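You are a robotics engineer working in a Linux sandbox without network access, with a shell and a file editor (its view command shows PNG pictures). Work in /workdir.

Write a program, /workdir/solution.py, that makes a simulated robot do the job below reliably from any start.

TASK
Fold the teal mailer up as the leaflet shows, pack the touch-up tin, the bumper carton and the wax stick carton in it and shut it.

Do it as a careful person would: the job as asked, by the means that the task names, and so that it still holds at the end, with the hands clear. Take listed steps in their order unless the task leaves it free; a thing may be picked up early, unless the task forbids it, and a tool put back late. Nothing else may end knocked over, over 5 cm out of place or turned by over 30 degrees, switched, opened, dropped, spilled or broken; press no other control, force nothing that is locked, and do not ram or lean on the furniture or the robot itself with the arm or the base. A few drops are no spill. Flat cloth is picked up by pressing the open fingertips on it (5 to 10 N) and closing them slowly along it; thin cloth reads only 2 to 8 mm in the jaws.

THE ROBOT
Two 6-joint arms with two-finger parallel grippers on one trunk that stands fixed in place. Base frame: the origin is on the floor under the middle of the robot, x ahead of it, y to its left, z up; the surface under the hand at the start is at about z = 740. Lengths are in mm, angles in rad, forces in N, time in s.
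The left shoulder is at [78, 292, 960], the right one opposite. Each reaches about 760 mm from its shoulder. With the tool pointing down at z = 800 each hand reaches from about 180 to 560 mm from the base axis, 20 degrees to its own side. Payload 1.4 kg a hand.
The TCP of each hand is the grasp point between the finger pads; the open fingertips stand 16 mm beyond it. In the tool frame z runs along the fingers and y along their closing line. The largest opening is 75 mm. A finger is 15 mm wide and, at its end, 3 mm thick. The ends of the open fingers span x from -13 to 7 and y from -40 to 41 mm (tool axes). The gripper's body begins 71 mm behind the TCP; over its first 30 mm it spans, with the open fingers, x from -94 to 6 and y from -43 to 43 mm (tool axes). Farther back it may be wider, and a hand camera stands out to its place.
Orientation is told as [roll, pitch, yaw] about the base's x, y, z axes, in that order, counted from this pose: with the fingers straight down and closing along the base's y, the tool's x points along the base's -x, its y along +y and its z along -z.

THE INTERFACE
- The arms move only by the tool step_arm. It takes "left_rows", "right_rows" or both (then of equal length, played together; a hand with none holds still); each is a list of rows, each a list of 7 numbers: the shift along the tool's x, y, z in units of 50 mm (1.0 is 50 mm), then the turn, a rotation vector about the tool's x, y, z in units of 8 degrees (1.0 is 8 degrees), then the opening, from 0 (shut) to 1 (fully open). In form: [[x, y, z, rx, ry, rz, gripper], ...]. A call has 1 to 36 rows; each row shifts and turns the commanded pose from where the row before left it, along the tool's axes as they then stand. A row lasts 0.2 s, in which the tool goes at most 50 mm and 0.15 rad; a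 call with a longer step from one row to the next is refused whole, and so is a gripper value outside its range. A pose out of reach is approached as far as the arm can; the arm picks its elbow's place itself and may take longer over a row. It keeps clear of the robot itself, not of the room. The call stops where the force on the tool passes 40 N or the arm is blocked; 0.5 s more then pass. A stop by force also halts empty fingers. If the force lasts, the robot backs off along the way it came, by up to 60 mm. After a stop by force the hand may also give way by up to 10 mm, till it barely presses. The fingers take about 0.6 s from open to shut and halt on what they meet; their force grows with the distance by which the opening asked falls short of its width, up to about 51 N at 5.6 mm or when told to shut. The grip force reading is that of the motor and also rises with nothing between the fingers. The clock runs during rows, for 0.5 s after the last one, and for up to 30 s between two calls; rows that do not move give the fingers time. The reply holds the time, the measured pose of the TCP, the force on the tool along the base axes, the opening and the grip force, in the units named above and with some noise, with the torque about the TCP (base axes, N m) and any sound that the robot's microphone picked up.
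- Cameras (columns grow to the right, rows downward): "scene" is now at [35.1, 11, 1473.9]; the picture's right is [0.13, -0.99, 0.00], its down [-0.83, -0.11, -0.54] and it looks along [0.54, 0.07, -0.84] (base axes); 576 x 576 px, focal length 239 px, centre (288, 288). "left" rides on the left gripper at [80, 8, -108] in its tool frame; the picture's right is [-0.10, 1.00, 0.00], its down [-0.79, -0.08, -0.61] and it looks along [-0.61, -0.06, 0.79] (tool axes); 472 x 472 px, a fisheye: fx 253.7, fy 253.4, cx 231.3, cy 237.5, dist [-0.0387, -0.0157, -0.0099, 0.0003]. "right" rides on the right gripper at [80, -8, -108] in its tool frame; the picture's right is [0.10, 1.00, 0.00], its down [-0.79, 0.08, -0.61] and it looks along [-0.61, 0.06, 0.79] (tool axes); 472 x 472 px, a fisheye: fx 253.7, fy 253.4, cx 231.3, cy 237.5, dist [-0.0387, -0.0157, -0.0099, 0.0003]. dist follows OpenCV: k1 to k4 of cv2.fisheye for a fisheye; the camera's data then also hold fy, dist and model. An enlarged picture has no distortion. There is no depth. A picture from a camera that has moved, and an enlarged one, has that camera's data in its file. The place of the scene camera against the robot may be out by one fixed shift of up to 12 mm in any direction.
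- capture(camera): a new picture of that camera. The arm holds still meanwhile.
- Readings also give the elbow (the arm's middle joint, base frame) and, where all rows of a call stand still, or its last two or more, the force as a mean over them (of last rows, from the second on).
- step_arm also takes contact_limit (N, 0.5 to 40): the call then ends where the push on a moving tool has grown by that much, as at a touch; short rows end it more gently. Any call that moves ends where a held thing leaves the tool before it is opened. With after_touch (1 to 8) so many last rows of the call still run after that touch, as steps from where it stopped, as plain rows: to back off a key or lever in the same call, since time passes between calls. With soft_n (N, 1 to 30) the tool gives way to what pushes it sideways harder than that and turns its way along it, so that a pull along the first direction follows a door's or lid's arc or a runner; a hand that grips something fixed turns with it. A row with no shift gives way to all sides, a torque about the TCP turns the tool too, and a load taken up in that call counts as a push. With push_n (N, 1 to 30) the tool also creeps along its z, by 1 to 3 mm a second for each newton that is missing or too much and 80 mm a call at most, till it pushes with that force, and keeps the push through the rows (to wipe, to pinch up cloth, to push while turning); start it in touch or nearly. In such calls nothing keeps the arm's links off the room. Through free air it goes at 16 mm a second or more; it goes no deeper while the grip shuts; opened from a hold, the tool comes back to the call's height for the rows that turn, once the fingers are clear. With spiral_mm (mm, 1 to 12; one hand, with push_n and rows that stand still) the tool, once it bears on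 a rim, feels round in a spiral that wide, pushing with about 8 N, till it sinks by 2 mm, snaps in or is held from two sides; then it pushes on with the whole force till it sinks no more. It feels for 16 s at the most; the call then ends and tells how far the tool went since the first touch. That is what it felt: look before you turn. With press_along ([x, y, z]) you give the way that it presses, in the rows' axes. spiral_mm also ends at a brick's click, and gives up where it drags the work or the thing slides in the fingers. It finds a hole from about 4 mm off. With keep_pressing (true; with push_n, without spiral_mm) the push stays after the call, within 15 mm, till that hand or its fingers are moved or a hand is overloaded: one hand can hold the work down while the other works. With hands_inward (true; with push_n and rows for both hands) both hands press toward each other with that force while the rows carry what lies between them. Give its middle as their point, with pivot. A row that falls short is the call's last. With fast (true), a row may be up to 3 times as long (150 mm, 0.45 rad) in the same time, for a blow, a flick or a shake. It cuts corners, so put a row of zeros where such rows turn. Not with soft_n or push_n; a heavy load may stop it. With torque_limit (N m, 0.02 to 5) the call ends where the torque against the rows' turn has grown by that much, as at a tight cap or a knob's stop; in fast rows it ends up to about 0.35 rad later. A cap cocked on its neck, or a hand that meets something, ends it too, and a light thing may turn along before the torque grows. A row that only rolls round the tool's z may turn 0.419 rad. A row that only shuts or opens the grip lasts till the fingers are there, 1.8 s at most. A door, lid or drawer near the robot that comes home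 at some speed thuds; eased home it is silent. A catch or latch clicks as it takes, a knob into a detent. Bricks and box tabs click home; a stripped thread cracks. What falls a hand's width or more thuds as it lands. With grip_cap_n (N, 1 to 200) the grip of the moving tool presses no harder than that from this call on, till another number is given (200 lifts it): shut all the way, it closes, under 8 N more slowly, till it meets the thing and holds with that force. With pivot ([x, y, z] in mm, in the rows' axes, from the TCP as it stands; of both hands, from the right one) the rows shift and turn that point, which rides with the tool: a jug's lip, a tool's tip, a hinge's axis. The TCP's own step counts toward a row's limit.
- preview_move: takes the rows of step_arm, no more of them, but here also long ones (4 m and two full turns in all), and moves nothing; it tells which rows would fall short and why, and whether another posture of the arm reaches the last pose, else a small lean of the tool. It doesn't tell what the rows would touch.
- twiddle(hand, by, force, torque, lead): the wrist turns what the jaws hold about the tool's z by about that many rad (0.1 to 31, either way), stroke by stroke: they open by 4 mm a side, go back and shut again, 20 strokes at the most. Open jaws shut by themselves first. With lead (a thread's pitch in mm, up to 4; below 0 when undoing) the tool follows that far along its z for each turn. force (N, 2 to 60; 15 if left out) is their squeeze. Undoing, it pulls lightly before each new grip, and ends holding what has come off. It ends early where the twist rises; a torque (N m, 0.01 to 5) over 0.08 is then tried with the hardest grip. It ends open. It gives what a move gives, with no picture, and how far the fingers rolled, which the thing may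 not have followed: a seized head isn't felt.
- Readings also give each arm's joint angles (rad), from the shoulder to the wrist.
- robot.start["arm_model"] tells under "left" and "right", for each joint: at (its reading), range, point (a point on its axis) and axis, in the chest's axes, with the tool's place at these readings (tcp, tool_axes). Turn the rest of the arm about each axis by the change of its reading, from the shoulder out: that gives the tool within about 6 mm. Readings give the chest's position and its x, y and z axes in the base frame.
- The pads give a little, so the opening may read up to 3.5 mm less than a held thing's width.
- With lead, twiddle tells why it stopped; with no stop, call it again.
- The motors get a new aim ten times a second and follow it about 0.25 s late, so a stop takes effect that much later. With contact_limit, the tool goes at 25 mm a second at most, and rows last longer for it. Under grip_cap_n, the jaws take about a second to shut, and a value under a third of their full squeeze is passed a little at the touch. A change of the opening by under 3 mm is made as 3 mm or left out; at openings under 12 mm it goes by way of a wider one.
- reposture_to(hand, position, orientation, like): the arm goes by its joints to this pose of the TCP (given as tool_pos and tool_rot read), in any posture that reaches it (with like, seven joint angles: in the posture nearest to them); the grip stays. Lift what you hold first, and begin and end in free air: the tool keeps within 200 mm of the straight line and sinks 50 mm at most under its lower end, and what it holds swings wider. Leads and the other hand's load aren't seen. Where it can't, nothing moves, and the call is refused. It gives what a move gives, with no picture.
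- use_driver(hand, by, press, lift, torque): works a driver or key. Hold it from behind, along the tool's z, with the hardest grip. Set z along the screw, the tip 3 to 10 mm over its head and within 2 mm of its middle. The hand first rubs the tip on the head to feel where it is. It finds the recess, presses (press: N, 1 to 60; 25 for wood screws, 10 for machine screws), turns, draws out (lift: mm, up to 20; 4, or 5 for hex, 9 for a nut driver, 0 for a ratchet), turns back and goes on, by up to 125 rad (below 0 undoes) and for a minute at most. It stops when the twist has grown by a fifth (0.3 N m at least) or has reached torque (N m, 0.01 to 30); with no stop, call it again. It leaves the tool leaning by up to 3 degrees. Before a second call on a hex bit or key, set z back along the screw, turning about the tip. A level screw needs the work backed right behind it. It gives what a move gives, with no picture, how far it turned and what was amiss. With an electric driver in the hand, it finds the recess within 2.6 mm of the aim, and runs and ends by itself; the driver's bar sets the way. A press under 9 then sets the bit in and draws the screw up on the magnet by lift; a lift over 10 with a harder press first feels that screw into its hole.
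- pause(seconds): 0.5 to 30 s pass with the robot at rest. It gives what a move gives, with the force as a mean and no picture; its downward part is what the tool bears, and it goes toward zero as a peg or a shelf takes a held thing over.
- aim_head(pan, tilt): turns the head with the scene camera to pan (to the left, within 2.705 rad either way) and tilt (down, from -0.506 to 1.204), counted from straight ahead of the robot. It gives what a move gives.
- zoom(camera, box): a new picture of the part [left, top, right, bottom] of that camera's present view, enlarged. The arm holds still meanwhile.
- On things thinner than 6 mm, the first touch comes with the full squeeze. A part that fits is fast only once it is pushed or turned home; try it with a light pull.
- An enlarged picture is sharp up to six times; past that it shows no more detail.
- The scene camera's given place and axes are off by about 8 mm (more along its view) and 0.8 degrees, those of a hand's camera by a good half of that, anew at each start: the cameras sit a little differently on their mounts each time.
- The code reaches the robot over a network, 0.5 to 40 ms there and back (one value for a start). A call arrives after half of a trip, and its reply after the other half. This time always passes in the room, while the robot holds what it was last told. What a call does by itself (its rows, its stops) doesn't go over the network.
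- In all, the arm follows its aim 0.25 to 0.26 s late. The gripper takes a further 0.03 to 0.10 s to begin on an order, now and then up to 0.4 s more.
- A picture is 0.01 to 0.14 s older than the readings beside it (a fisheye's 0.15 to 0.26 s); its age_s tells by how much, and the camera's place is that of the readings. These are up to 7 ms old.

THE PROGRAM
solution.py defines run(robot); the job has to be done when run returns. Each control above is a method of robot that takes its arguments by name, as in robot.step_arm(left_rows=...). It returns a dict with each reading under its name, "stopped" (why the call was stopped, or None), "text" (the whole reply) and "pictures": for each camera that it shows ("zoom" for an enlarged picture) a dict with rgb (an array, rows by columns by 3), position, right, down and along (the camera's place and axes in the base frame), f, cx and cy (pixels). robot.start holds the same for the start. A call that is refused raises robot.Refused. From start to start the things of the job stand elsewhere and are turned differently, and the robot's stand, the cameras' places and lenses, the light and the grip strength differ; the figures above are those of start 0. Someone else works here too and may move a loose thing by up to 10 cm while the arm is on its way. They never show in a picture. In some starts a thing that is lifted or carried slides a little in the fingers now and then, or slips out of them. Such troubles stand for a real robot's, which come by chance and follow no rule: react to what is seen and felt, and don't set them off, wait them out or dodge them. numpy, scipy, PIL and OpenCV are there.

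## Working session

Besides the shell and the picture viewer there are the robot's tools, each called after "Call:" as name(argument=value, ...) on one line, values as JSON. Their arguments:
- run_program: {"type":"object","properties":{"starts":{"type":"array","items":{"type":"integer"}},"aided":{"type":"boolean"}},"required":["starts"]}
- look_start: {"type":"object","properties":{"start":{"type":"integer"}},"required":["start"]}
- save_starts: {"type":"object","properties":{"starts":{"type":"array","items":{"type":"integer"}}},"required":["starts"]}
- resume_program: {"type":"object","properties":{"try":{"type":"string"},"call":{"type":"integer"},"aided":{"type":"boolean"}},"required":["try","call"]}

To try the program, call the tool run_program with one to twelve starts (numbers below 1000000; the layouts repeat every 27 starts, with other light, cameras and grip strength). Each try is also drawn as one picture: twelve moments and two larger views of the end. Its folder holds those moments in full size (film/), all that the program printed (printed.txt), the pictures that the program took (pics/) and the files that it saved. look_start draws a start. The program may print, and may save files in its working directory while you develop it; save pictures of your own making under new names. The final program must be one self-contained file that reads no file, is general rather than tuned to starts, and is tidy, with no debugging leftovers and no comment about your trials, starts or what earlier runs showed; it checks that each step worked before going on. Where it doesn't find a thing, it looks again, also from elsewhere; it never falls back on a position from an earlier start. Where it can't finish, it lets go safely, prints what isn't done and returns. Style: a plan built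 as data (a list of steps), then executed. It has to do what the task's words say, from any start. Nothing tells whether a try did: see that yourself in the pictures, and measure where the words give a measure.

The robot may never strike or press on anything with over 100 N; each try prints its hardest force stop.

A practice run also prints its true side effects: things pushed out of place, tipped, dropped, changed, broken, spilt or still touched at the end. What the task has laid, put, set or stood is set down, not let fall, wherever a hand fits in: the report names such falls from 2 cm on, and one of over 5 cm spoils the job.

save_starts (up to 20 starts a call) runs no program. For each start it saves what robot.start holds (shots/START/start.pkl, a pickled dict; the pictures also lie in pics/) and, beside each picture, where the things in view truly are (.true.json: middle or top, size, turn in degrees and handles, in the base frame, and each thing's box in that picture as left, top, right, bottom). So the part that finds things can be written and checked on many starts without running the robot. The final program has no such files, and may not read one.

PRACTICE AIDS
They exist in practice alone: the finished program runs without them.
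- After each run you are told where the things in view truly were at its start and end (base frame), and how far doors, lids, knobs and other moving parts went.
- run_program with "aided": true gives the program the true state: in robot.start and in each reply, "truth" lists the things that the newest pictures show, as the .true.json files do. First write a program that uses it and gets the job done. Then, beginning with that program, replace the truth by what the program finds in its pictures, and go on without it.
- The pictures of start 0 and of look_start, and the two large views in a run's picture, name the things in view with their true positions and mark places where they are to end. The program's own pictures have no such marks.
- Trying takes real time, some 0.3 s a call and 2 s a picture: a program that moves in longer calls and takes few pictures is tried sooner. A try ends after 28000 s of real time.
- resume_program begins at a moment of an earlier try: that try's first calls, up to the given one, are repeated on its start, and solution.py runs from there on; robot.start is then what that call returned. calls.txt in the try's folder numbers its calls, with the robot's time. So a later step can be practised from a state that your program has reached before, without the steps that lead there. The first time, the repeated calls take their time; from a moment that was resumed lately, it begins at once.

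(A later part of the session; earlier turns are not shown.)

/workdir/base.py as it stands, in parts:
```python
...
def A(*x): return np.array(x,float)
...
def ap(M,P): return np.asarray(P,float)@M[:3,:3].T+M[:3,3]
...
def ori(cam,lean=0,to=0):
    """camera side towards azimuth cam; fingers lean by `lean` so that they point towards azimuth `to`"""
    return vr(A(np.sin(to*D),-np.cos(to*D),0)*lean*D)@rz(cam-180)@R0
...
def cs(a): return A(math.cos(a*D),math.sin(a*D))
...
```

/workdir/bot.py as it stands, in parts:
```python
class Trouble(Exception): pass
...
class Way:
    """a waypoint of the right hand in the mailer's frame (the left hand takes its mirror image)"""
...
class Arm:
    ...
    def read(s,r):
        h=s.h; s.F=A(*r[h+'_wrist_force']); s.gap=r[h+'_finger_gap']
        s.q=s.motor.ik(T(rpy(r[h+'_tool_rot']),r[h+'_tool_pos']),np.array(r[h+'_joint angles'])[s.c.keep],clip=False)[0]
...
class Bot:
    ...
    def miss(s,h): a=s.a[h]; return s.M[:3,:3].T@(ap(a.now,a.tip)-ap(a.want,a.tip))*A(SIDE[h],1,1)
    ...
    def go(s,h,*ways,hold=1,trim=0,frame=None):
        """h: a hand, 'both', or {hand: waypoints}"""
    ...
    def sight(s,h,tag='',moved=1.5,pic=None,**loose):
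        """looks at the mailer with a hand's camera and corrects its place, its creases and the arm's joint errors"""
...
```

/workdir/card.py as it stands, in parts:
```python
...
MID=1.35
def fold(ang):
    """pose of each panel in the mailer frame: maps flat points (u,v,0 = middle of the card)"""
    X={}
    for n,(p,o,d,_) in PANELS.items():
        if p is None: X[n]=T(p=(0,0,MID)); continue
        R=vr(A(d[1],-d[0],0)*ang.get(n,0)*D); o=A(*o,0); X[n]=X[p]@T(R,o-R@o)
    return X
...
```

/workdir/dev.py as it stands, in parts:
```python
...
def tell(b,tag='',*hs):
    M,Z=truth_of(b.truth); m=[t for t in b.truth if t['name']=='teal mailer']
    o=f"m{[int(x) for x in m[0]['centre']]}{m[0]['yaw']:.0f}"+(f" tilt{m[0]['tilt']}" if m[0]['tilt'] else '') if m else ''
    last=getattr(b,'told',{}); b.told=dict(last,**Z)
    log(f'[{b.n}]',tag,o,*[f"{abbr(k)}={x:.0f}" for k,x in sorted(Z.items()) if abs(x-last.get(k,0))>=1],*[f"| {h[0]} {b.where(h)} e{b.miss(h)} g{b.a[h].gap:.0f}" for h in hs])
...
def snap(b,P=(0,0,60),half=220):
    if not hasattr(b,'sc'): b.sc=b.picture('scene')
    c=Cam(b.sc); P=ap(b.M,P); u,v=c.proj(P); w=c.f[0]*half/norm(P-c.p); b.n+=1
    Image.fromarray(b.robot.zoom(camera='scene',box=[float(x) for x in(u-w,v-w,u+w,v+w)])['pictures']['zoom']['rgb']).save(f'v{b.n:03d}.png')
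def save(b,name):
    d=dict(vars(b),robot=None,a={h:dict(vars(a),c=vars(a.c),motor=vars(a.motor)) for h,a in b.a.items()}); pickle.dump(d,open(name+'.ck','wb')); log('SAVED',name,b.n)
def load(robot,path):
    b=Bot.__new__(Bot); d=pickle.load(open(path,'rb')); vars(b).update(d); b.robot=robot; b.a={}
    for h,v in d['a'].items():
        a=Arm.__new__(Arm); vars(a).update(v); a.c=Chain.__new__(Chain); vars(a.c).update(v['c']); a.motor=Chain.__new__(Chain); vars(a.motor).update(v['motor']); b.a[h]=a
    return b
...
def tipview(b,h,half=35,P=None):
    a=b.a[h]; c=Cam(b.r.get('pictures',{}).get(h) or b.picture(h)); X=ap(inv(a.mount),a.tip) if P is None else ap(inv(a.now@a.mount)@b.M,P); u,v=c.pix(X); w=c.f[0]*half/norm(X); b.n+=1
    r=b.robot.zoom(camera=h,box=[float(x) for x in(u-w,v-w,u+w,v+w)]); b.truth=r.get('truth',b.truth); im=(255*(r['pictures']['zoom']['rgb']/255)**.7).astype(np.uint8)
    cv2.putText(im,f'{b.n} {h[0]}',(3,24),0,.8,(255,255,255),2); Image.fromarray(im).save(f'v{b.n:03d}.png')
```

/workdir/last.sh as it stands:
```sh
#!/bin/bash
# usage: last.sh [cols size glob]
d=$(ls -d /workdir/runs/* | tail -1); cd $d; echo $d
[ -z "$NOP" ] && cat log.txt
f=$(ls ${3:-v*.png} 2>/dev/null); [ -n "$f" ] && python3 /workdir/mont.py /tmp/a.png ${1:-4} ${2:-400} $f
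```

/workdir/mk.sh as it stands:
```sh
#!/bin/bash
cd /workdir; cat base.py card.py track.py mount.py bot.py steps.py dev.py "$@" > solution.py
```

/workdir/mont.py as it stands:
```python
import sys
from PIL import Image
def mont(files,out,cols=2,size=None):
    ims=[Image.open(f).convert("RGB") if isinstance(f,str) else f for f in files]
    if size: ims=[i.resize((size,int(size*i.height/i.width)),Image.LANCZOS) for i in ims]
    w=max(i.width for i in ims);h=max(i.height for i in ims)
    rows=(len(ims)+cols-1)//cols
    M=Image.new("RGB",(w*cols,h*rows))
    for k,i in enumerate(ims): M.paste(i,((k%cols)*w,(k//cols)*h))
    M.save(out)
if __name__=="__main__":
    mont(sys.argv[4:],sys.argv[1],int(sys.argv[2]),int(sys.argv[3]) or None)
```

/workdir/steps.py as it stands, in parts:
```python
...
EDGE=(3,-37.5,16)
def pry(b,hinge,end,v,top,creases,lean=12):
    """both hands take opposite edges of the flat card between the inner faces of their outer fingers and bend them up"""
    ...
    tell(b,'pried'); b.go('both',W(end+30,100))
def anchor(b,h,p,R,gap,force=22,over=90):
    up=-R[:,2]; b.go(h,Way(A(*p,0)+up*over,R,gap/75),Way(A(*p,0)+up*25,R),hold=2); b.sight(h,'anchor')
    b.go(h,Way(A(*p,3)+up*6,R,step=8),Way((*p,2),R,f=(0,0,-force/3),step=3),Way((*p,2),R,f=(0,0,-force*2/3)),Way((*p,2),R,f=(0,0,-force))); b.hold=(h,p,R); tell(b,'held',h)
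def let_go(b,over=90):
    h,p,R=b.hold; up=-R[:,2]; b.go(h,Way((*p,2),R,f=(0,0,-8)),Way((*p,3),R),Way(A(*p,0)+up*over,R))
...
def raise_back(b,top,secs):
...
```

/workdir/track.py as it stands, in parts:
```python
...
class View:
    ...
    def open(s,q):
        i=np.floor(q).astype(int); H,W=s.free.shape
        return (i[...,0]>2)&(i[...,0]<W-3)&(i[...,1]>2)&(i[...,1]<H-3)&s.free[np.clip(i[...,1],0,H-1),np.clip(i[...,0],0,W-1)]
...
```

Call:
resume_program(try="025_start0", call=14, aided=true)

```text
start 0: the program ran to its end; ended at 48 s after 24 calls; force stops 0; side effects: none; picture: runs/034_start0/film.png
truly, at the start (base frame, mm): teal mailer middle [440.0, 57.0, 741.0], turned -71.0 degrees; touch-up tin middle [645.0, 437.0, 751.0], turned 155.0 degrees; teal mailer inside top [444.0, 58.0, 743.0], turned -71.0 degrees; bumper carton middle [640.0, -152.0, 750.0], turned 142.0 degrees; wax stick carton middle [466.0, -243.0, 749.0], turned 179.0 degrees; teal mailer right front ear middle [397.0, -91.0, 741.0], turned to -0.0 degrees (shut 90.0, open 0.0); teal mailer front wall middle [355.0, 26.0, 741.0], turned to 0.0 degrees (shut 90.0, open 0.0); teal mailer left front ear middle [314.0, 145.0, 741.0], turned to -0.0 degrees (shut 90.0, open 0.0); teal mailer right outer wall middle [486.0, -74.0, 741.0], turned to -0.0 degrees (shut 90.0, open 0.0); teal mailer right wall top middle [498.0, -109.0, 741.0], turned to 0.0 degrees (shut 90.0, open 0.0); teal mailer left wall top middle [382.0, 222.0, 741.0], turned to 0.0 degrees (shut 90.0, open 0.0); teal mailer left outer wall middle [394.0, 187.0, 741.0], turned to -0.0 degrees (shut 90.0, open 0.0); teal mailer left inner wall middle [369.0, 258.0, 741.0], turned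 to 0.0 degrees (shut 90.0, open 0.0); teal mailer right inner wall middle [511.0, -144.0, 741.0], turned to 0.0 degrees (shut 90.0, open 0.0); teal mailer left back ear middle [483.0, 204.0, 741.0], turned to 0.0 degrees (shut 90.0, open 0.0); teal mailer right back ear middle [566.0, -32.0, 741.0], turned to 0.0 degrees (shut 90.0, open 0.0)
truly, at the end (base frame, mm): teal mailer middle [335.0, 0.0, 742.0], turned -89.0 degrees; touch-up tin middle [645.0, 437.0, 751.0], turned 155.0 degrees; teal mailer inside top [339.0, 0.0, 743.0], turned -89.0 degrees; bumper carton middle [640.0, -152.0, 750.0], turned 142.0 degrees; wax stick carton middle [465.0, -249.0, 749.0], turned -172.0 degrees; teal mailer left lid wing middle [514.0, 121.0, 744.0], turned to 6.0 degrees (shut 90.0, open 0.0); teal mailer right lid wing middle [518.0, -114.0, 745.0], turned to 8.4 degrees (shut 90.0, open 0.0); teal mailer left back ear middle [423.0, 127.0, 742.0], turned to 0.0 degrees (shut 90.0, open 0.0); teal mailer right back ear middle [427.0, -123.0, 742.0], turned to 0.1 degrees (shut 90.0, open 0.0); teal mailer lid middle [516.0, 3.0, 742.0], turned to -0.0 degrees (shut 90.0, open 0.0); teal mailer tuck flap middle [602.0, 5.0, 742.0], turned to 0.0 degrees (shut 90.0, open 0.0); teal mailer back wall middle [427.0, 2.0, 742.0], turned to -0.0 degrees (shut 90.0, open 0.0); teal mailer left outer wall middle [333.0, 138.0, 742.0], turned to 0.0 degrees (shut 90.0, open 0.0); teal mailer left wall top middle [333.0, 176.0, 742.0], turned to 0.1 degrees (shut 90.0, open 0.0); teal mailer left inner wall middle [332.0, 213.0, 742.0], turned to 0.0 degrees (shut 90.0, open 0.0); teal mailer right outer wall middle [338.0, -138.0, 742.0], turned to 0.0 degrees (shut 90.0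, open 0.0)
truly, parts that move: teal mailer right front ear turns from 90 (shut) to 0 (open) degrees: -0 at the start, -0 to 0.1 on the way, 0.1 at the end; teal mailer front wall turns from 90 (shut) to 0 (open) degrees: 0 at the start, 0 to 0.1 on the way, 0.1 at the end; teal mailer left front ear turns from 90 (shut) to 0 (open) degrees: -0 at the start, -0 to -0 on the way, 0 at the end; teal mailer right outer wall turns from 90 (shut) to 0 (open) degrees: -0 at the start, -0 to -0 on the way, 0 at the end; teal mailer right wall top turns from 90 (shut) to 0 (open) degrees: 0 at the start, 0 to 0.3 on the way, 0.3 at the end; teal mailer left wall top turns from 90 (shut) to 0 (open) degrees: 0 at the start, 0 to 0.1 on the way, 0.1 at the end; teal mailer left outer wall turns from 90 (shut) to 0 (open) degrees: -0 at the start, -0 to -0 on the way, 0 at the end; teal mailer left inner wall turns from 90 (shut) to 0 (open) degrees: 0 at the start, 0 to 0 on the way, 0 at the end
```

```bash
cd /workdir && ./last.sh 4 360
```

```text
/workdir/runs/034_start0
[16] see l drag 227 0.92 [ 0.2 -3.5 -0.4]
[17] see r drag 250 0.95 [-2.9 -0.6  0.9]
[20] see l dragged 193 0.91 [-0.3  0.2 -0.3]
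[21] see r dragged 213 0.91 [ 2.6 -2.3 -0.4]
[21] dragged m[333, 3, 741]-89 | l [116.1  -3.    3.1] e[-2.3  1.4  1.4] g0 | r [121.9  -6.8   2.4] e[-2.9  4.   0.9] g0
[23] see l dragged 190 0.92 [-0.4  0.9  0.5]
[24] see r dragged 213 0.94 [ 1.3 -2.5 -0.3]
[24] dragged m[333, 3, 741]-89 | l [116.8  -3.    3. ] e[ 1.9 -0.4  0.5] g0 | r [121.9  -6.9   2.4] e[-1.5  4.7  0.8] g0
SAVED c1 25
[27] see l pry 122 0.99 [ 1.9 -1.1  1.4]
[28] see r pry 145 0.99 [-0.7 -0.9  1.3]
[29] down m[333, 3, 742]-89 | l [157.1 182.    0.7] e[ 0.6 -2.   1.7] g75 | r [156.2 179.2  -1. ] e[-0.3 -4.8  0. ] g75
[30] in m[333, 2, 742]-89 | l [147.5 180.8   1.9] e[-5.  -3.2  2.9] g75 | r [147.7 177.8   0.5] e[-4.8 -6.2  1.5] g75
[31] lift m[336, 0, 742]-88 lw=10 rw=13 | l [148.6 182.4  14.7] e[-2.5 -1.6  2.2] g75 | r [147.1 184.4  16.5] e[-4.1  0.4  4. ] g75
[32] up m[335, 0, 742]-89 lw=6 rw=8 | l [110.6 183.7  51.5] e[-16.3  -0.3   2.2] g75 | r [106.4 189.2  61.5] e[-20.5   5.4  12.3] g75
[34] see l pried 200 0.98 [-2.  -2.5 -0.5]
[35] see r pried 198 0.97 [-7.1 -1.5 -0.1]
[35] pried m[335, 0, 742]-89
SAVED c2 38
```

View /tmp/a.png

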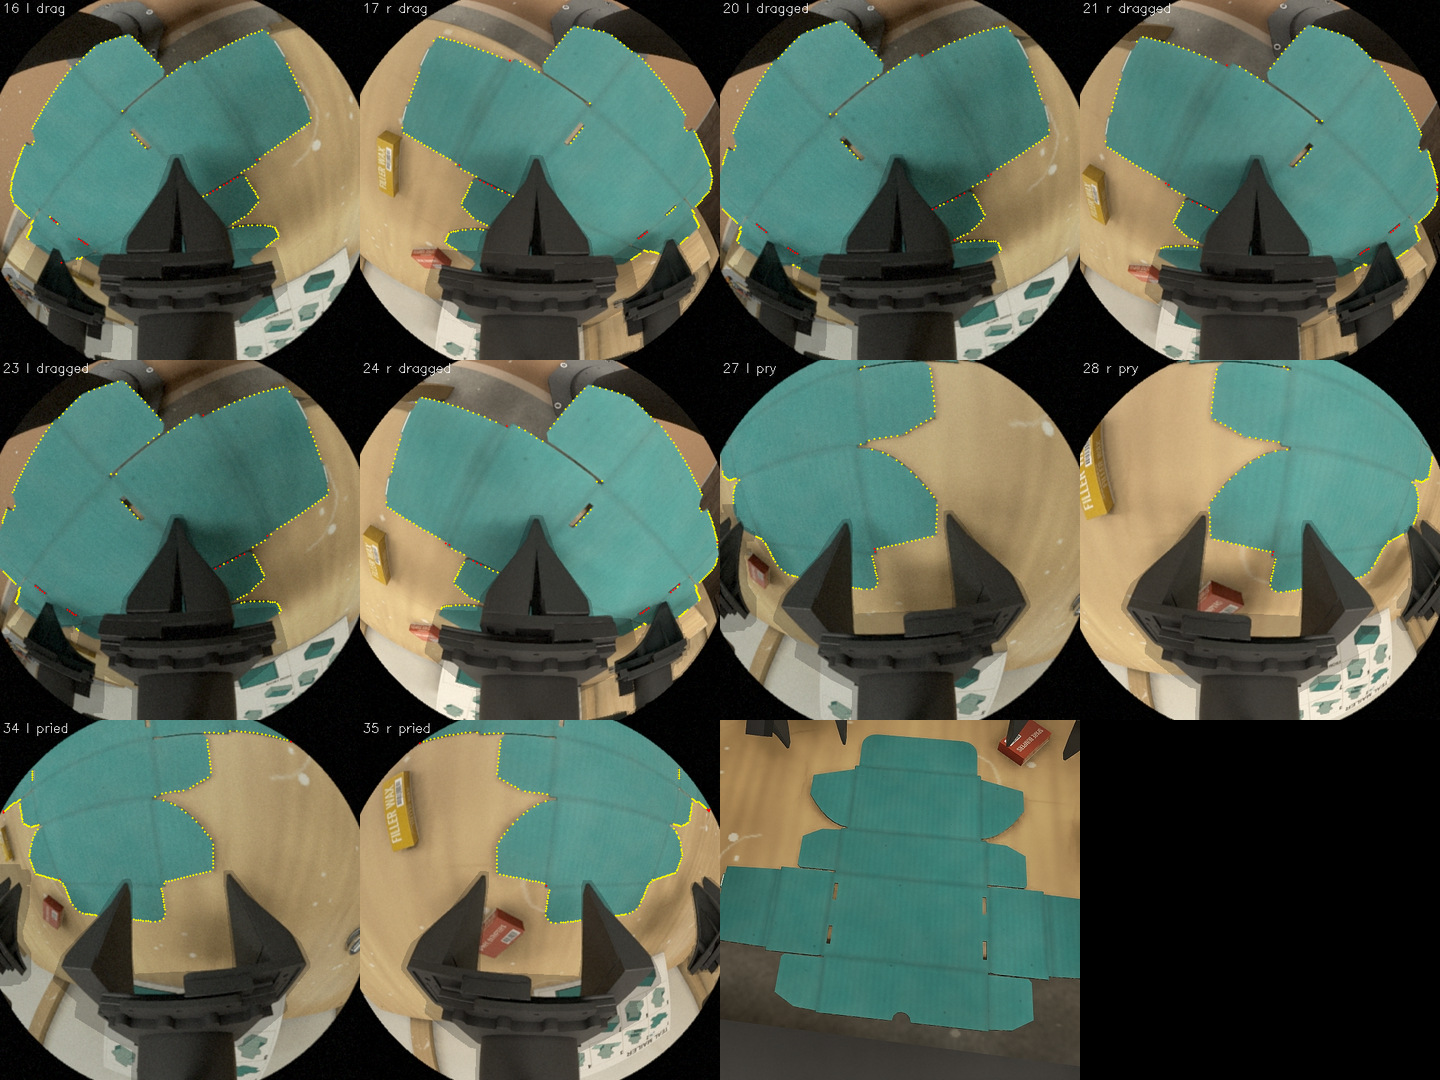

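```bash
cd /workdir && python3 - <<'E'
s=open('steps.py').read()
i=s.index('def pry'); j=s.index('def anchor')
s=s[:i]+'''def pry(b,hinge,end,v,goal,creases,lean=12):
    """both hands take opposite edges of the flat card between the inner faces of their outer fingers and bend them up"""
    R=ori(270,lean,180); r=end-hinge; loose={k+'_'+n:(8 if n==creases[0] else 3) for n in creases for k in HANDS}
    def W(u,z,f=None,**k): return Way((u,v,z),R,1,f,EDGE,**k)
    def bend(h): u,_,z=ap(fold(b.ang)[h+' '+creases[-1]],(SIDE[h]*end,v,0)); return math.atan2(z-MID,abs(u)-hinge)/D
    b.go('both',W(end+8,90))
    for attempt in range(5):
        b.go('both',W(end+7,16+r*math.sin(max(map(bend,HANDS))*D)),hold=2)
        for h in HANDS: b.sight(h,'pry',moved=3,**loose)
        now={h:bend(h) for h in HANDS}; tell(b,f'bend {A(*now.values())}')
        if min(now.values())>goal*.85: return b.go('both',W(end+20,100))
        under={h:min(r*math.sin(max(now[h],0)*D),9) for h in HANDS}; top=goal/.55+9 if min(under.values())>3 else 30
        def at(h,a,out,f,**k): c,s=cs(max(a,now[h])); return W(hinge+r*c+out-under[h]*math.tan(lean*D),r*s-under[h]-1,f,**k)
        def on(h,a): return at(h,a,0,(-8*math.cos(a*D)**2,0,0),step=3,ang={creases[0]:a})
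        down={h:4*(now[h]<3) for h in HANDS}
        b.go({h:[W(end+4,at(h,0,0,None).p[2]+7,step=7),at(h,0,4,(0,0,-down[h]/2),step=3),at(h,0,4,(0,0,-down[h]))] for h in HANDS})
        push=11 if max(down.values()) else 7
        b.go({h:[at(h,0,4-4*t,(-push*t,0,-down[h])) for t in np.linspace(0,1,9)[1:]] for h in HANDS}); tell(b,'in',*HANDS)
        b.go({h:[at(h,0,0,(1-push,0,-down[h]/2)),at(h,0,0,(-8,0,-down[h]/4))] for h in HANDS},hold=0)
        for a in np.linspace(min(now.values()),top,9)[1:]: b.go({h:[on(h,a)] for h in HANDS},hold=0); tell(b,round(a),*HANDS)
        b.go({h:[on(h,top)] for h in HANDS},hold=6)
        b.go({h:[at(h,top,6,None,step=5),W(end+12,r*math.sin(top*D),ang={creases[0]:max(now[h],(top-9)*.5)})] for h in HANDS})
    raise Trouble('the edges would not come up')
'''+s[j:]
open('steps.py','w').write(s)
E
cat > e16.py <<'E'
def main(robot):
    b=load(robot,'/workdir/runs/034_start0/c1.ck')
    pry(b,92.4,152.5,186,24,['wing']); snap(b); save(b,'c2')
E
./mk.sh e16.py
```

```text
(no output)
```

Call:
resume_program(try="034_start0", call=25, aided=true)

```text
start 0: the program ran to its end; ended at 69 s after 35 calls; force stops 0; side effects: none; picture: runs/035_start0/film.png
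truly, at the start (base frame, mm): teal mailer middle [440.0, 57.0, 741.0], turned -71.0 degrees; touch-up tin middle [645.0, 437.0, 751.0], turned 155.0 degrees; teal mailer inside top [444.0, 58.0, 743.0], turned -71.0 degrees; bumper carton middle [640.0, -152.0, 750.0], turned 142.0 degrees; wax stick carton middle [466.0, -243.0, 749.0], turned 179.0 degrees; teal mailer right front ear middle [397.0, -91.0, 741.0], turned to -0.0 degrees (shut 90.0, open 0.0); teal mailer front wall middle [355.0, 26.0, 741.0], turned to 0.0 degrees (shut 90.0, open 0.0); teal mailer left front ear middle [314.0, 145.0, 741.0], turned to -0.0 degrees (shut 90.0, open 0.0); teal mailer right outer wall middle [486.0, -74.0, 741.0], turned to -0.0 degrees (shut 90.0, open 0.0); teal mailer right wall top middle [498.0, -109.0, 741.0], turned to 0.0 degrees (shut 90.0, open 0.0); teal mailer left wall top middle [382.0, 222.0, 741.0], turned to 0.0 degrees (shut 90.0, open 0.0); teal mailer left outer wall middle [394.0, 187.0, 741.0], turned to -0.0 degrees (shut 90.0, open 0.0); teal mailer left inner wall middle [369.0, 258.0, 741.0], turned to 0.0 degrees (shut 90.0, open 0.0); teal mailer right inner wall middle [511.0, -144.0, 741.0], turned to 0.0 degrees (shut 90.0, open 0.0); teal mailer left back ear middle [483.0, 204.0, 741.0], turned to 0.0 degrees (shut 90.0, open 0.0); teal mailer right back ear middle [566.0, -32.0, 741.0], turned to 0.0 degrees (shut 90.0, open 0.0)
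truly, at the end (base frame, mm): teal mailer middle [317.0, 19.0, 742.0], turned -82.0 degrees; touch-up tin middle [645.0, 437.0, 751.0], turned 155.0 degrees; teal mailer inside top [321.0, 19.0, 743.0], turned -82.0 degrees; bumper carton middle [640.0, -152.0, 750.0], turned 142.0 degrees; wax stick carton middle [465.0, -249.0, 749.0], turned -172.0 degrees; teal mailer right lid wing middle [513.0, -71.0, 744.0], turned to 5.6 degrees (shut 90.0, open 0.0); teal mailer left lid wing middle [478.0, 161.0, 744.0], turned to 4.9 degrees (shut 90.0, open 0.0); teal mailer lid middle [496.0, 45.0, 742.0], turned to 0.0 degrees (shut 90.0, open 0.0); teal mailer tuck flap middle [581.0, 58.0, 742.0], turned to 0.1 degrees (shut 90.0, open 0.0); teal mailer right back ear middle [424.0, -92.0, 742.0], turned to 0.1 degrees (shut 90.0, open 0.0); teal mailer left back ear middle [388.0, 156.0, 742.0], turned to 0.0 degrees (shut 90.0, open 0.0); teal mailer back wall middle [407.0, 32.0, 742.0], turned to -0.1 degrees (shut 90.0, open 0.0); teal mailer right wall top middle [343.0, -155.0, 742.0], turned to 0.3 degrees (shut 90.0, open 0.0); teal mailer right outer wall middle [337.0, -118.0, 742.0], turned to 0.0 degrees (shut 90.0, open 0.0); teal mailer right inner wall middle [348.0, -192.0, 742.0], turned to 0.1 degrees (shut 90.0, open 0.0); teal mailer left outer wall middle [297.0, 155.0, 742.0], turned to -0.0 degrees (shut 90.0, open 0.0)
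truly, parts that move: teal mailer right front ear turns from 90 (shut) to 0 (open) degrees: -0 at the start, -0 to 0.1 on the way, 0.1 at the end; teal mailer front wall turns from 90 (shut) to 0 (open) degrees: 0 at the start, 0 to 0.1 on the way, 0.1 at the end; teal mailer left front ear turns from 90 (shut) to 0 (open) degrees: -0 at the start, -0 to -0 on the way, 0 at the end; teal mailer right outer wall turns from 90 (shut) to 0 (open) degrees: -0 at the start, -0 to -0 on the way, 0 at the end; teal mailer right wall top turns from 90 (shut) to 0 (open) degrees: 0 at the start, 0 to 0.3 on the way, 0.3 at the end; teal mailer left wall top turns from 90 (shut) to 0 (open) degrees: 0 at the start, 0 to 0.1 on the way, 0.1 at the end; teal mailer left outer wall turns from 90 (shut) to 0 (open) degrees: -0 at the start, -0 to -0 on the way, -0 at the end; teal mailer left inner wall turns from 90 (shut) to 0 (open) degrees: 0 at the start, 0 to 0 on the way, 0 at the end
```

```bash
cd /workdir && ./last.sh 4 360
```

```text
/workdir/runs/035_start0
UNREACH right 2 [15.8 67.5 29.  78.3 76.7 17.6]
[28] see l pry 136 1.01 [ 1.8 -0.7  0.8]
[29] see r pry 147 0.99 [-0.4 -0.9  1.3]
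[29] bend [ 0.1 -0.2] m[333, 3, 742]-89
[31] in m[332, 2, 742]-89 | l [146.1 185.5   1. ] e[-6.4 -0.5  2. ] g75 | r [148.6 182.4   0.2] e[-3.9 -3.6  1.2] g75
[33] 4 m[332, 2, 742]-89 | l [147.3 185.8   3.1] e[-5.1 -0.2  0.5] g75 | r [149.5 183.    2.6] e[-2.9 -3.  -0.1] g75
[34] 7 m[332, 2, 742]-89 lw=6 rw=4 | l [147.5 185.8   9.9] e[-4.5 -0.2  3.4] g75 | r [149.2 183.    6.7] e[-2.8 -3.   0.1] g75
[35] 11 m[333, 1, 742]-89 lw=8 rw=11 | l [147.3 185.9  12.3] e[-4.1 -0.1  1.9] g75 | r [148.4 185.2  14.6] e[-3.  -0.8  4. ] g75
[36] 15 m[334, 0, 741]-89 lw=12 rw=17 | l [147.3 185.2  16.5] e[-3.2 -0.8  2.2] g75 | r [146.7 186.8  19.8] e[-3.7  0.8  5.4] g75
[37] 19 m[334, 1, 742]-89 lw=17 rw=20 | l [146.3 186.1  21.1] e[-3.1  0.1  3. ] g75 | r [145.9 186.6  22.9] e[-3.4  0.6  4.7] g75
[38] 22 m[334, 0, 742]-89 lw=19 rw=27 | l [145.1 186.1  23.7] e[-2.9  0.1  1.9] g75 | r [143.8 186.8  28.8] e[-4.2  0.8  6.8] g75
[39] 26 m[334, -2, 742]-89 lw=3 rw=8 | l [104.6 182.7  33.6] e[-41.7  -3.3   8.1] g75 | r [101.4 184.6  40.4] e[-44.9  -1.4  14.8] g75
[40] 30 m[334, -2, 742]-89 | l [102.5 186.8  39.3] e[-41.9   0.8  10.4] g75 | r [101.1 184.5  40.8] e[-43.3  -1.4  11.7] g75
[44] see l pry 136 0.96 [2.8 0.3 0.4]
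[45] see r pry 151 0.97 [-2.1 -2.   0.6]
[45] bend [2.6 7.6] m[334, -2, 742]-89
[47] in m[334, -2, 742]-89 lw=-0 rw=-0 | l [147.7 186.4   3.3] e[-4.2  0.4  4.3] g75 | r [145.3 188.    4. ] e[-5.  2.  5.] g75
[49] 6 m[334, -2, 742]-89 | l [148.6 187.5   5.7] e[-3.   1.5  3.1] g75 | r [146.5 187.8   3.8] e[-3.7  1.8  4.8] g75
[50] 9 m[334, -1, 741]-89 lw=5 | l [148.2 188.4  11.9] e[-2.9  2.4  5.7] g75 | r [146.4 187.7   4. ] e[-3.6  1.7  3.1] g75
[51] 13 m[318, 18, 742]-81 rw=6 | l [101.  184.6  20.1] e[-49.4  -1.4  10.4] g75 | r [ 97.8 183.5  12.7] e[-51.5  -2.5   8.3] g75
[52] 16 m[317, 19, 742]-82 rw=1 | l [100.1 186.3  24.8] e[-49.4   0.3  11.6] g75 | r [ 99.1 178.4   6.4] e[-49.3  -7.6  -1.5] g75
[53] 20 m[317, 19, 742]-82 rw=6 | l [ 99.7 185.4  25.6] e[-48.7  -0.6   9. ] g75 | r [ 98.3 181.6  13.2] e[-49.   -4.4   1.8] g75
[54] 23 m[317, 19, 742]-82 | l [ 99.6 185.   27.3] e[-47.5  -1.    7.4] g75 | r [ 96.9 185.   25.2] e[-49.1  -1.   10.5] g75
[55] 27 m[317, 19, 742]-82 | l [ 99.1 187.   38.6] e[-46.4   1.   15.4] g75 | r [ 97.1 183.2  29.7] e[-47.3  -2.7  11.8] g75
[56] 30 m[317, 19, 742]-82 | l [100.6 185.9  39.3] e[-43.2  -0.1  13. ] g75 | r [ 96.7 187.   42.8] e[-46.1   1.   21.7] g75
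[60] see l pry 11 0.08 [0. 0. 0.] rw:10/6 lw:10/5
TROUBLE lost sight of the mailer
```

```bash
cd /workdir && cat > e16.py <<'E'
def main(robot):
    b=load(robot,'/workdir/runs/034_start0/c2.ck'); lean=12; v=186; end=152.5
    R=ori(270,lean,180)
    def W(u,z,f=None,**k): return Way((u,v,z),R,1,f,EDGE,**k)
    def see(t):
        for h in HANDS: tipview(b,h,28)
        tell(b,t,*HANDS)
    b.go('both',W(end+9,60),W(end+7,24),hold=2)
    for h in HANDS: b.sight(h,'pry',moved=3,left_wing=8,right_wing=8)
    b.go('both',W(end+5,12,step=7),hold=2); see('above')
    b.go('both',W(end+5,0,step=3),hold=2); see('down')
    b.go('both',W(end-2,0,step=2),hold=2); see('in')
    b.go('both',W(end-2,0,(-3,0,0)),W(end-2,0,(-6,0,0)),hold=2); see('push')
E
./mk.sh e16.py
```

```text
(no output)
```

Call:
resume_program(try="034_start0", call=38, aided=true)

```text
start 0: the program ran to its end; ended at 57 s after 23 calls; force stops 0; side effects: kit box right dust is still touched; kit box left dust is still touched; picture: runs/036_start0/film.png
truly, at the start (base frame, mm): teal mailer middle [440.0, 57.0, 741.0], turned -71.0 degrees; touch-up tin middle [645.0, 437.0, 751.0], turned 155.0 degrees; teal mailer inside top [444.0, 58.0, 743.0], turned -71.0 degrees; bumper carton middle [640.0, -152.0, 750.0], turned 142.0 degrees; wax stick carton middle [466.0, -243.0, 749.0], turned 179.0 degrees; teal mailer right front ear middle [397.0, -91.0, 741.0], turned to -0.0 degrees (shut 90.0, open 0.0); teal mailer front wall middle [355.0, 26.0, 741.0], turned to 0.0 degrees (shut 90.0, open 0.0); teal mailer left front ear middle [314.0, 145.0, 741.0], turned to -0.0 degrees (shut 90.0, open 0.0); teal mailer right outer wall middle [486.0, -74.0, 741.0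], turned to -0.0 degrees (shut 90.0, open 0.0); teal mailer right wall top middle [498.0, -109.0, 741.0], turned to 0.0 degrees (shut 90.0, open 0.0); teal mailer left wall top middle [382.0, 222.0, 741.0], turned to 0.0 degrees (shut 90.0, open 0.0); teal mailer left outer wall middle [394.0, 187.0, 741.0], turned to -0.0 degrees (shut 90.0, open 0.0); teal mailer left inner wall middle [369.0, 258.0, 741.0], turned to 0.0 degrees (shut 90.0, open 0.0); teal mailer right inner wall middle [511.0, -144.0, 741.0], turned to 0.0 degrees (shut 90.0, open 0.0); teal mailer left back ear middle [483.0, 204.0, 741.0], turned to 0.0 degrees (shut 90.0, open 0.0); teal mailer right back ear middle [566.0, -32.0, 741.0], turned to 0.0 degrees (shut 90.0, open 0.0)
truly, at the end (base frame, mm): teal mailer middle [336.0, 0.0, 742.0], turned -89.0 degrees; touch-up tin middle [645.0, 437.0, 751.0], turned 155.0 degrees; teal mailer inside top [340.0, 0.0, 743.0], turned -89.0 degrees; bumper carton middle [640.0, -152.0, 750.0], turned 142.0 degrees; wax stick carton middle [465.0, -249.0, 749.0], turned -172.0 degrees; teal mailer right lid wing middle [518.0, -114.0, 746.0], turned to 10.0 degrees (shut 90.0, open 0.0); teal mailer left lid wing middle [514.0, 121.0, 744.0], turned to 6.0 degrees (shut 90.0, open 0.0); teal mailer right back ear middle [427.0, -124.0, 742.0], turned to 0.1 degrees (shut 90.0, open 0.0); teal mailer left back ear middle [423.0, 127.0, 742.0], turned to 0.0 degrees (shut 90.0, open 0.0); teal mailer lid middle [516.0, 3.0, 741.0], turned to 0.0 degrees (shut 90.0, open 0.0); teal mailer tuck flap middle [602.0, 5.0, 741.0], turned to 0.0 degrees (shut 90.0, open 0.0); teal mailer back wall middle [427.0, 2.0, 742.0], turned to -0.0 degrees (shut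 90.0, open 0.0); teal mailer right outer wall middle [338.0, -138.0, 742.0], turned to 0.0 degrees (shut 90.0, open 0.0); teal mailer left outer wall middle [333.0, 138.0, 742.0], turned to 0.0 degrees (shut 90.0, open 0.0); teal mailer right wall top middle [339.0, -176.0, 742.0], turned to 0.3 degrees (shut 90.0, open 0.0); teal mailer left wall top middle [332.0, 176.0, 742.0], turned to 0.1 degrees (shut 90.0, open 0.0)
truly, parts that move: teal mailer right front ear turns from 90 (shut) to 0 (open) degrees: -0 at the start, -0 to 0.1 on the way, 0.1 at the end; teal mailer front wall turns from 90 (shut) to 0 (open) degrees: 0 at the start, 0 to 0 on the way, 0 at the end; teal mailer left front ear turns from 90 (shut) to 0 (open) degrees: -0 at the start, -0 to -0 on the way, 0 at the end; teal mailer right outer wall turns from 90 (shut) to 0 (open) degrees: -0 at the start, -0 to -0 on the way, 0 at the end; teal mailer right wall top turns from 90 (shut) to 0 (open) degrees: 0 at the start, 0 to 0.3 on the way, 0.3 at the end; teal mailer left wall top turns from 90 (shut) to 0 (open) degrees: 0 at the start, 0 to 0.1 on the way, 0.1 at the end; teal mailer left outer wall turns from 90 (shut) to 0 (open) degrees: -0 at the start, -0 to -0 on the way, 0 at the end; teal mailer left inner wall turns from 90 (shut) to 0 (open) degrees: 0 at the start, 0 to 0 on the way, 0 at the end
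```

```bash
cd /workdir && ./last.sh 4 380
```

```text
/workdir/runs/036_start0
[40] see l pry 136 0.97 [-2.7  2.9  0.2]
[41] see r pry 148 0.97 [0.4 0.4 0.7]
[46] above m[335, 0, 742]-89 | l [157.7 180.4   9. ] e[ 0.2 -5.6 -3. ] g75 | r [157.1 181.5   8.4] e[-0.4 -4.5 -3.6] g75
[51] down m[335, 0, 742]-89 | l [156.  186.2   1.2] e[-1.5  0.2  1.2] g75 | r [156.7 181.7   0.6] e[-0.8 -4.3  0.6] g75
[56] in m[335, 0, 742]-89 | l [152.3 185.4   1.3] e[ 1.8 -0.6  1.3] g75 | r [152.2 183.2   1.9] e[ 1.7 -2.8  1.9] g75
[61] push m[336, 0, 742]-89 rw=10 | l [147.7 185.    2. ] e[-2.8 -1.   2. ] g75 | r [147.2 182.9   2.9] e[-3.3 -3.1  2.9] g75
```

View /tmp/a.png

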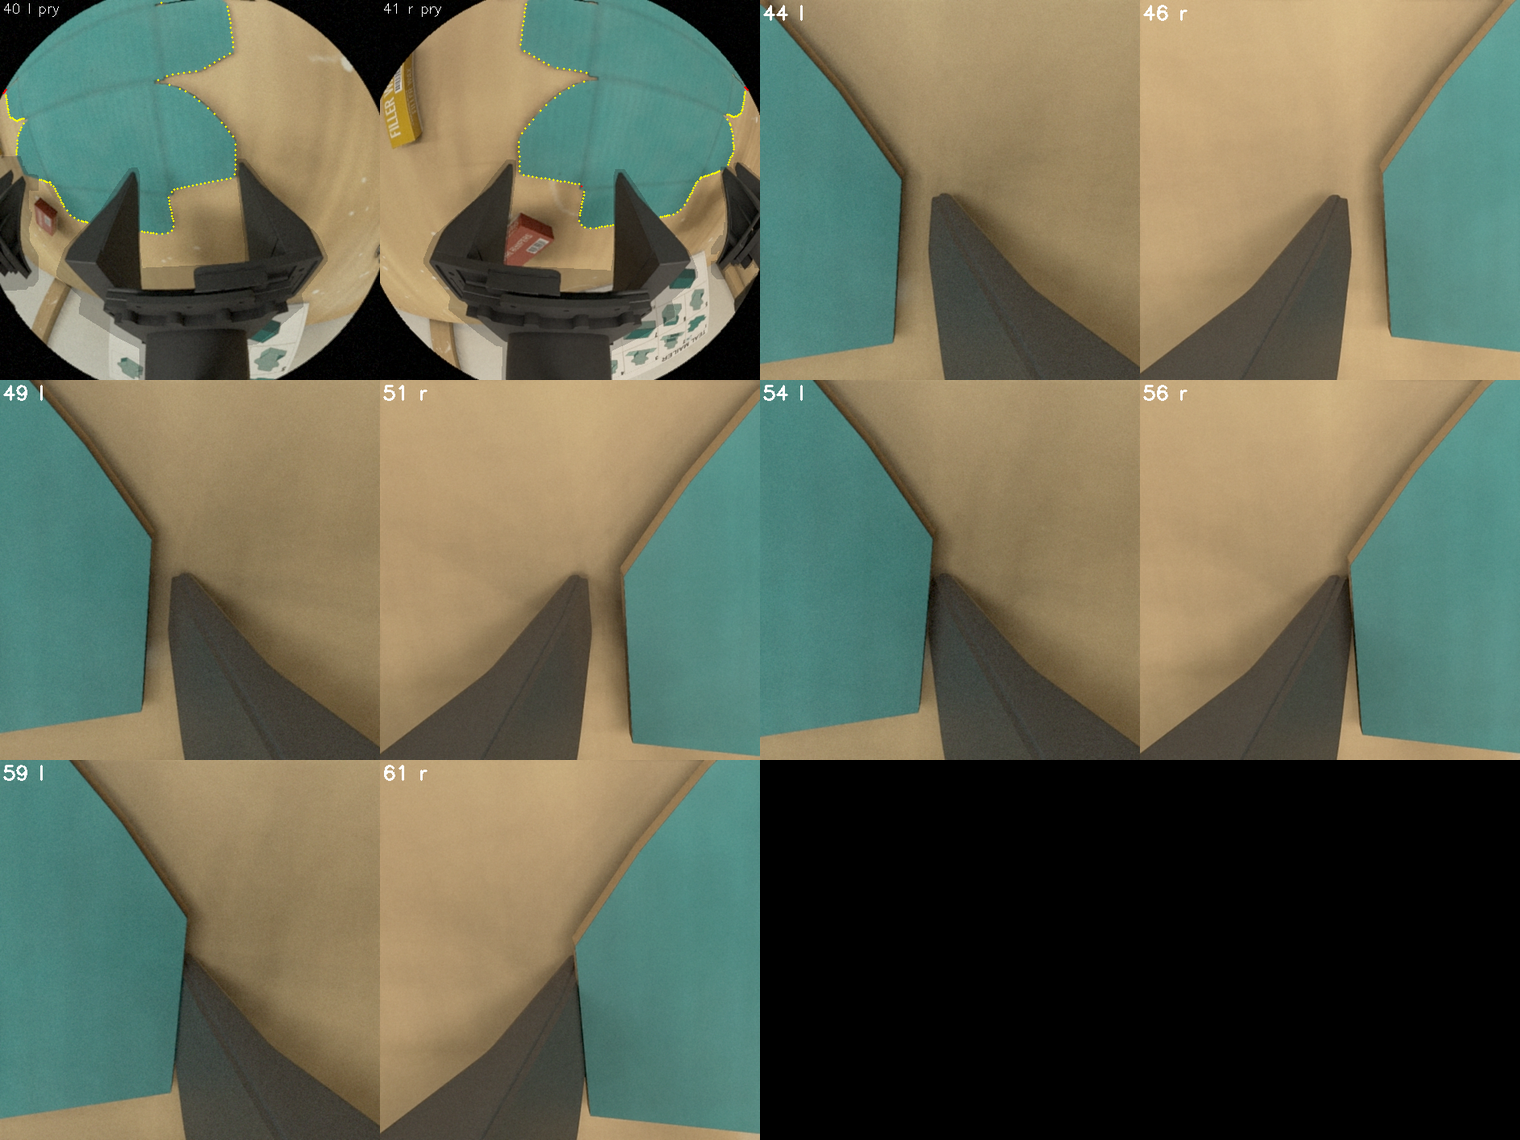

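```bash
cd /workdir && python3 - <<'E'
s=open('steps.py').read()
i=s.index('def pry'); j=s.index('def anchor')
s=s[:i]+'''def pry(b,hinge,end,v,goal,creases,lean=12):
    """both hands take opposite edges of the flat card between the inner faces of their outer fingers and bend them up"""
    R=ori(270,lean,180); r=end-hinge; loose={k+'_'+n:(8 if n==creases[0] else 3) for n in creases for k in HANDS}; moved=3
    def W(u,z,f=None,**k): return Way((u,v,z),R,1,f,EDGE,**k)
    def bend(h): u,_,z=ap(fold(b.ang)[h+' '+creases[-1]],(SIDE[h]*end,v,0)); return math.atan2(z-MID,abs(u)-hinge)/D
    b.go('both',W(end+9,90))
    for attempt in range(5):
        b.go('both',W(end+9,18+r*math.sin(max(map(bend,HANDS))*D)),hold=2)
        for h in HANDS: b.sight(h,'pry',moved=moved,**loose); moved=2
        now={h:max(bend(h),0) for h in HANDS}; tell(b,f'bend {A(*now.values())}')
        if min(now.values())>goal*.8: return b.go('both',W(end+20,100))
        under={h:min(r*math.sin(now[h]*D),9) for h in HANDS}; fresh=min(under.values())<4; top=24 if fresh else goal/.55+9; push=11 if fresh else 7
        def at(h,a,out,f,**k): c,s=cs(max(a,now[h])); return W(hinge+r*c+out-(out<1)*under[h]*math.tan(lean*D),r*s-under[h]-1,f,**k)
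        def on(h,a): return at(h,a,0,(-8*math.cos(a*D)**2,0,0),step=3,ang={creases[0]:a})
        down={h:4*(under[h]<9) for h in HANDS}
        b.go({h:[W(end+6,at(h,0,0,None).p[2]+7,step=7),at(h,0,6,(0,0,-down[h]/2),step=3),at(h,0,6,(0,0,-down[h]))] for h in HANDS})
        b.go({h:[at(h,0,6-6*t,(-push*t,0,-down[h])) for t in np.linspace(0,1,9)[1:]] for h in HANDS}); tell(b,'in',*HANDS)
        b.go({h:[at(h,0,0,(1-push,0,-down[h]/2)),at(h,0,0,(-8,0,-down[h]/4))] for h in HANDS},hold=0)
        for a in np.linspace(min(now.values()),top,7)[1:]:
            b.go({h:[on(h,a)] for h in HANDS},hold=0); tell(b,round(a),*HANDS); slipped=sum(b.miss(h)[0] for h in HANDS)<-35
            if slipped: moved=8; break
        else: b.go({h:[on(h,top)] for h in HANDS},hold=6); moved=4
        z=r*math.sin(a*D); b.go({h:[at(h,a,6,None,step=8),W(end+12,z+8,ang={creases[0]:max(now[h],(a-9)*.5)})] for h in HANDS})
    raise Trouble('the edges would not come up')
'''+s[j:]
open('steps.py','w').write(s)
E
cat > e16.py <<'E'
def main(robot):
    b=load(robot,'/workdir/runs/034_start0/c1.ck')
    pry(b,92.4,152.5,186,24,['wing']); snap(b); save(b,'c2')
    anchor(b,'left',(216,0),ori(270),62); save(b,'c3'); raise_back(b,125,1); let_go(b); save(b,'c4')
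E
./mk.sh e16.py
```

```text
(no output)
```

Call:
resume_program(try="034_start0", call=25, aided=true)

```text
start 0: the program ran to its end; ended at 100 s after 53 calls; force stops 0; side effects: none; picture: runs/037_start0/film.png
truly, at the start (base frame, mm): teal mailer middle [440.0, 57.0, 741.0], turned -71.0 degrees; touch-up tin middle [645.0, 437.0, 751.0], turned 155.0 degrees; teal mailer inside top [444.0, 58.0, 743.0], turned -71.0 degrees; bumper carton middle [640.0, -152.0, 750.0], turned 142.0 degrees; wax stick carton middle [466.0, -243.0, 749.0], turned 179.0 degrees; teal mailer right front ear middle [397.0, -91.0, 741.0], turned to -0.0 degrees (shut 90.0, open 0.0); teal mailer front wall middle [355.0, 26.0, 741.0], turned to 0.0 degrees (shut 90.0, open 0.0); teal mailer left front ear middle [314.0, 145.0, 741.0], turned to -0.0 degrees (shut 90.0, open 0.0); teal mailer right outer wall middle [486.0, -74.0, 741.0], turned to -0.0 degrees (shut 90.0, open 0.0); teal mailer right wall top middle [498.0, -109.0, 741.0], turned to 0.0 degrees (shut 90.0, open 0.0); teal mailer left wall top middle [382.0, 222.0, 741.0], turned to 0.0 degrees (shut 90.0, open 0.0); teal mailer left outer wall middle [394.0, 187.0, 741.0], turned to -0.0 degrees (shut 90.0, open 0.0); teal mailer left inner wall middle [369.0, 258.0, 741.0], turned to 0.0 degrees (shut 90.0, open 0.0); teal mailer right inner wall middle [511.0, -144.0, 741.0], turned to 0.0 degrees (shut 90.0, open 0.0); teal mailer left back ear middle [483.0, 204.0, 741.0], turned to 0.0 degrees (shut 90.0, open 0.0); teal mailer right back ear middle [566.0, -32.0, 741.0], turned to 0.0 degrees (shut 90.0, open 0.0)
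truly, at the end (base frame, mm): teal mailer middle [321.0, 94.0, 742.0], turned -80.0 degrees; touch-up tin middle [645.0, 437.0, 751.0], turned 155.0 degrees; teal mailer inside top [325.0, 95.0, 743.0], turned -80.0 degrees; bumper carton middle [640.0, -152.0, 750.0], turned 142.0 degrees; wax stick carton middle [465.0, -249.0, 749.0], turned -172.0 degrees; teal mailer left lid wing middle [479.0, 230.0, 763.0], turned to 57.7 degrees (shut 90.0, open 0.0); teal mailer right lid wing middle [519.0, 11.0, 749.0], turned to 16.2 degrees (shut 90.0, open 0.0); teal mailer lid middle [498.0, 126.0, 742.0], turned to 0.0 degrees (shut 90.0, open 0.0); teal mailer tuck flap middle [583.0, 142.0, 742.0], turned to 0.2 degrees (shut 90.0, open 0.0); teal mailer right back ear middle [431.0, -13.0, 742.0], turned to 1.0 degrees (shut 90.0, open 0.0); teal mailer left back ear middle [387.0, 233.0, 742.0], turned to 1.2 degrees (shut 90.0, open 0.0); teal mailer back wall middle [410.0, 110.0, 742.0], turned to -0.1 degrees (shut 90.0, open 0.0); teal mailer right wall top middle [352.0, -79.0, 742.0], turned to 0.2 degrees (shut 90.0, open 0.0); teal mailer right inner wall middle [359.0, -116.0, 742.0], turned to 0.0 degrees (shut 90.0, open 0.0); teal mailer right outer wall middle [345.0, -42.0, 742.0], turned to 0.0 degrees (shut 90.0, open 0.0); teal mailer left outer wall middle [296.0, 230.0, 741.0], turned to -0.0 degrees (shut 90.0, open 0.0)
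truly, parts that move: teal mailer right front ear turns from 90 (shut) to 0 (open) degrees: -0 at the start, -0 to 0.1 on the way, 0.1 at the end; teal mailer front wall turns from 90 (shut) to 0 (open) degrees: 0 at the start, 0 to 0 on the way, 0 at the end; teal mailer left front ear turns from 90 (shut) to 0 (open) degrees: -0 at the start, -0 to -0 on the way, 0 at the end; teal mailer right outer wall turns from 90 (shut) to 0 (open) degrees: -0 at the start, -0 to 0.6 on the way, 0 at the end; teal mailer right wall top turns from 90 (shut) to 0 (open) degrees: 0 at the start, 0 to 0.3 on the way, 0.2 at the end; teal mailer left wall top turns from 90 (shut) to 0 (open) degrees: 0 at the start, 0 to 0.2 on the way, 0.2 at the end; teal mailer left outer wall turns from 90 (shut) to 0 (open) degrees: -0 at the start, -0 to 2.5 on the way, -0 at the end; teal mailer left inner wall turns from 90 (shut) to 0 (open) degrees: 0 at the start, 0 to 0 on the way, 0 at the end
```

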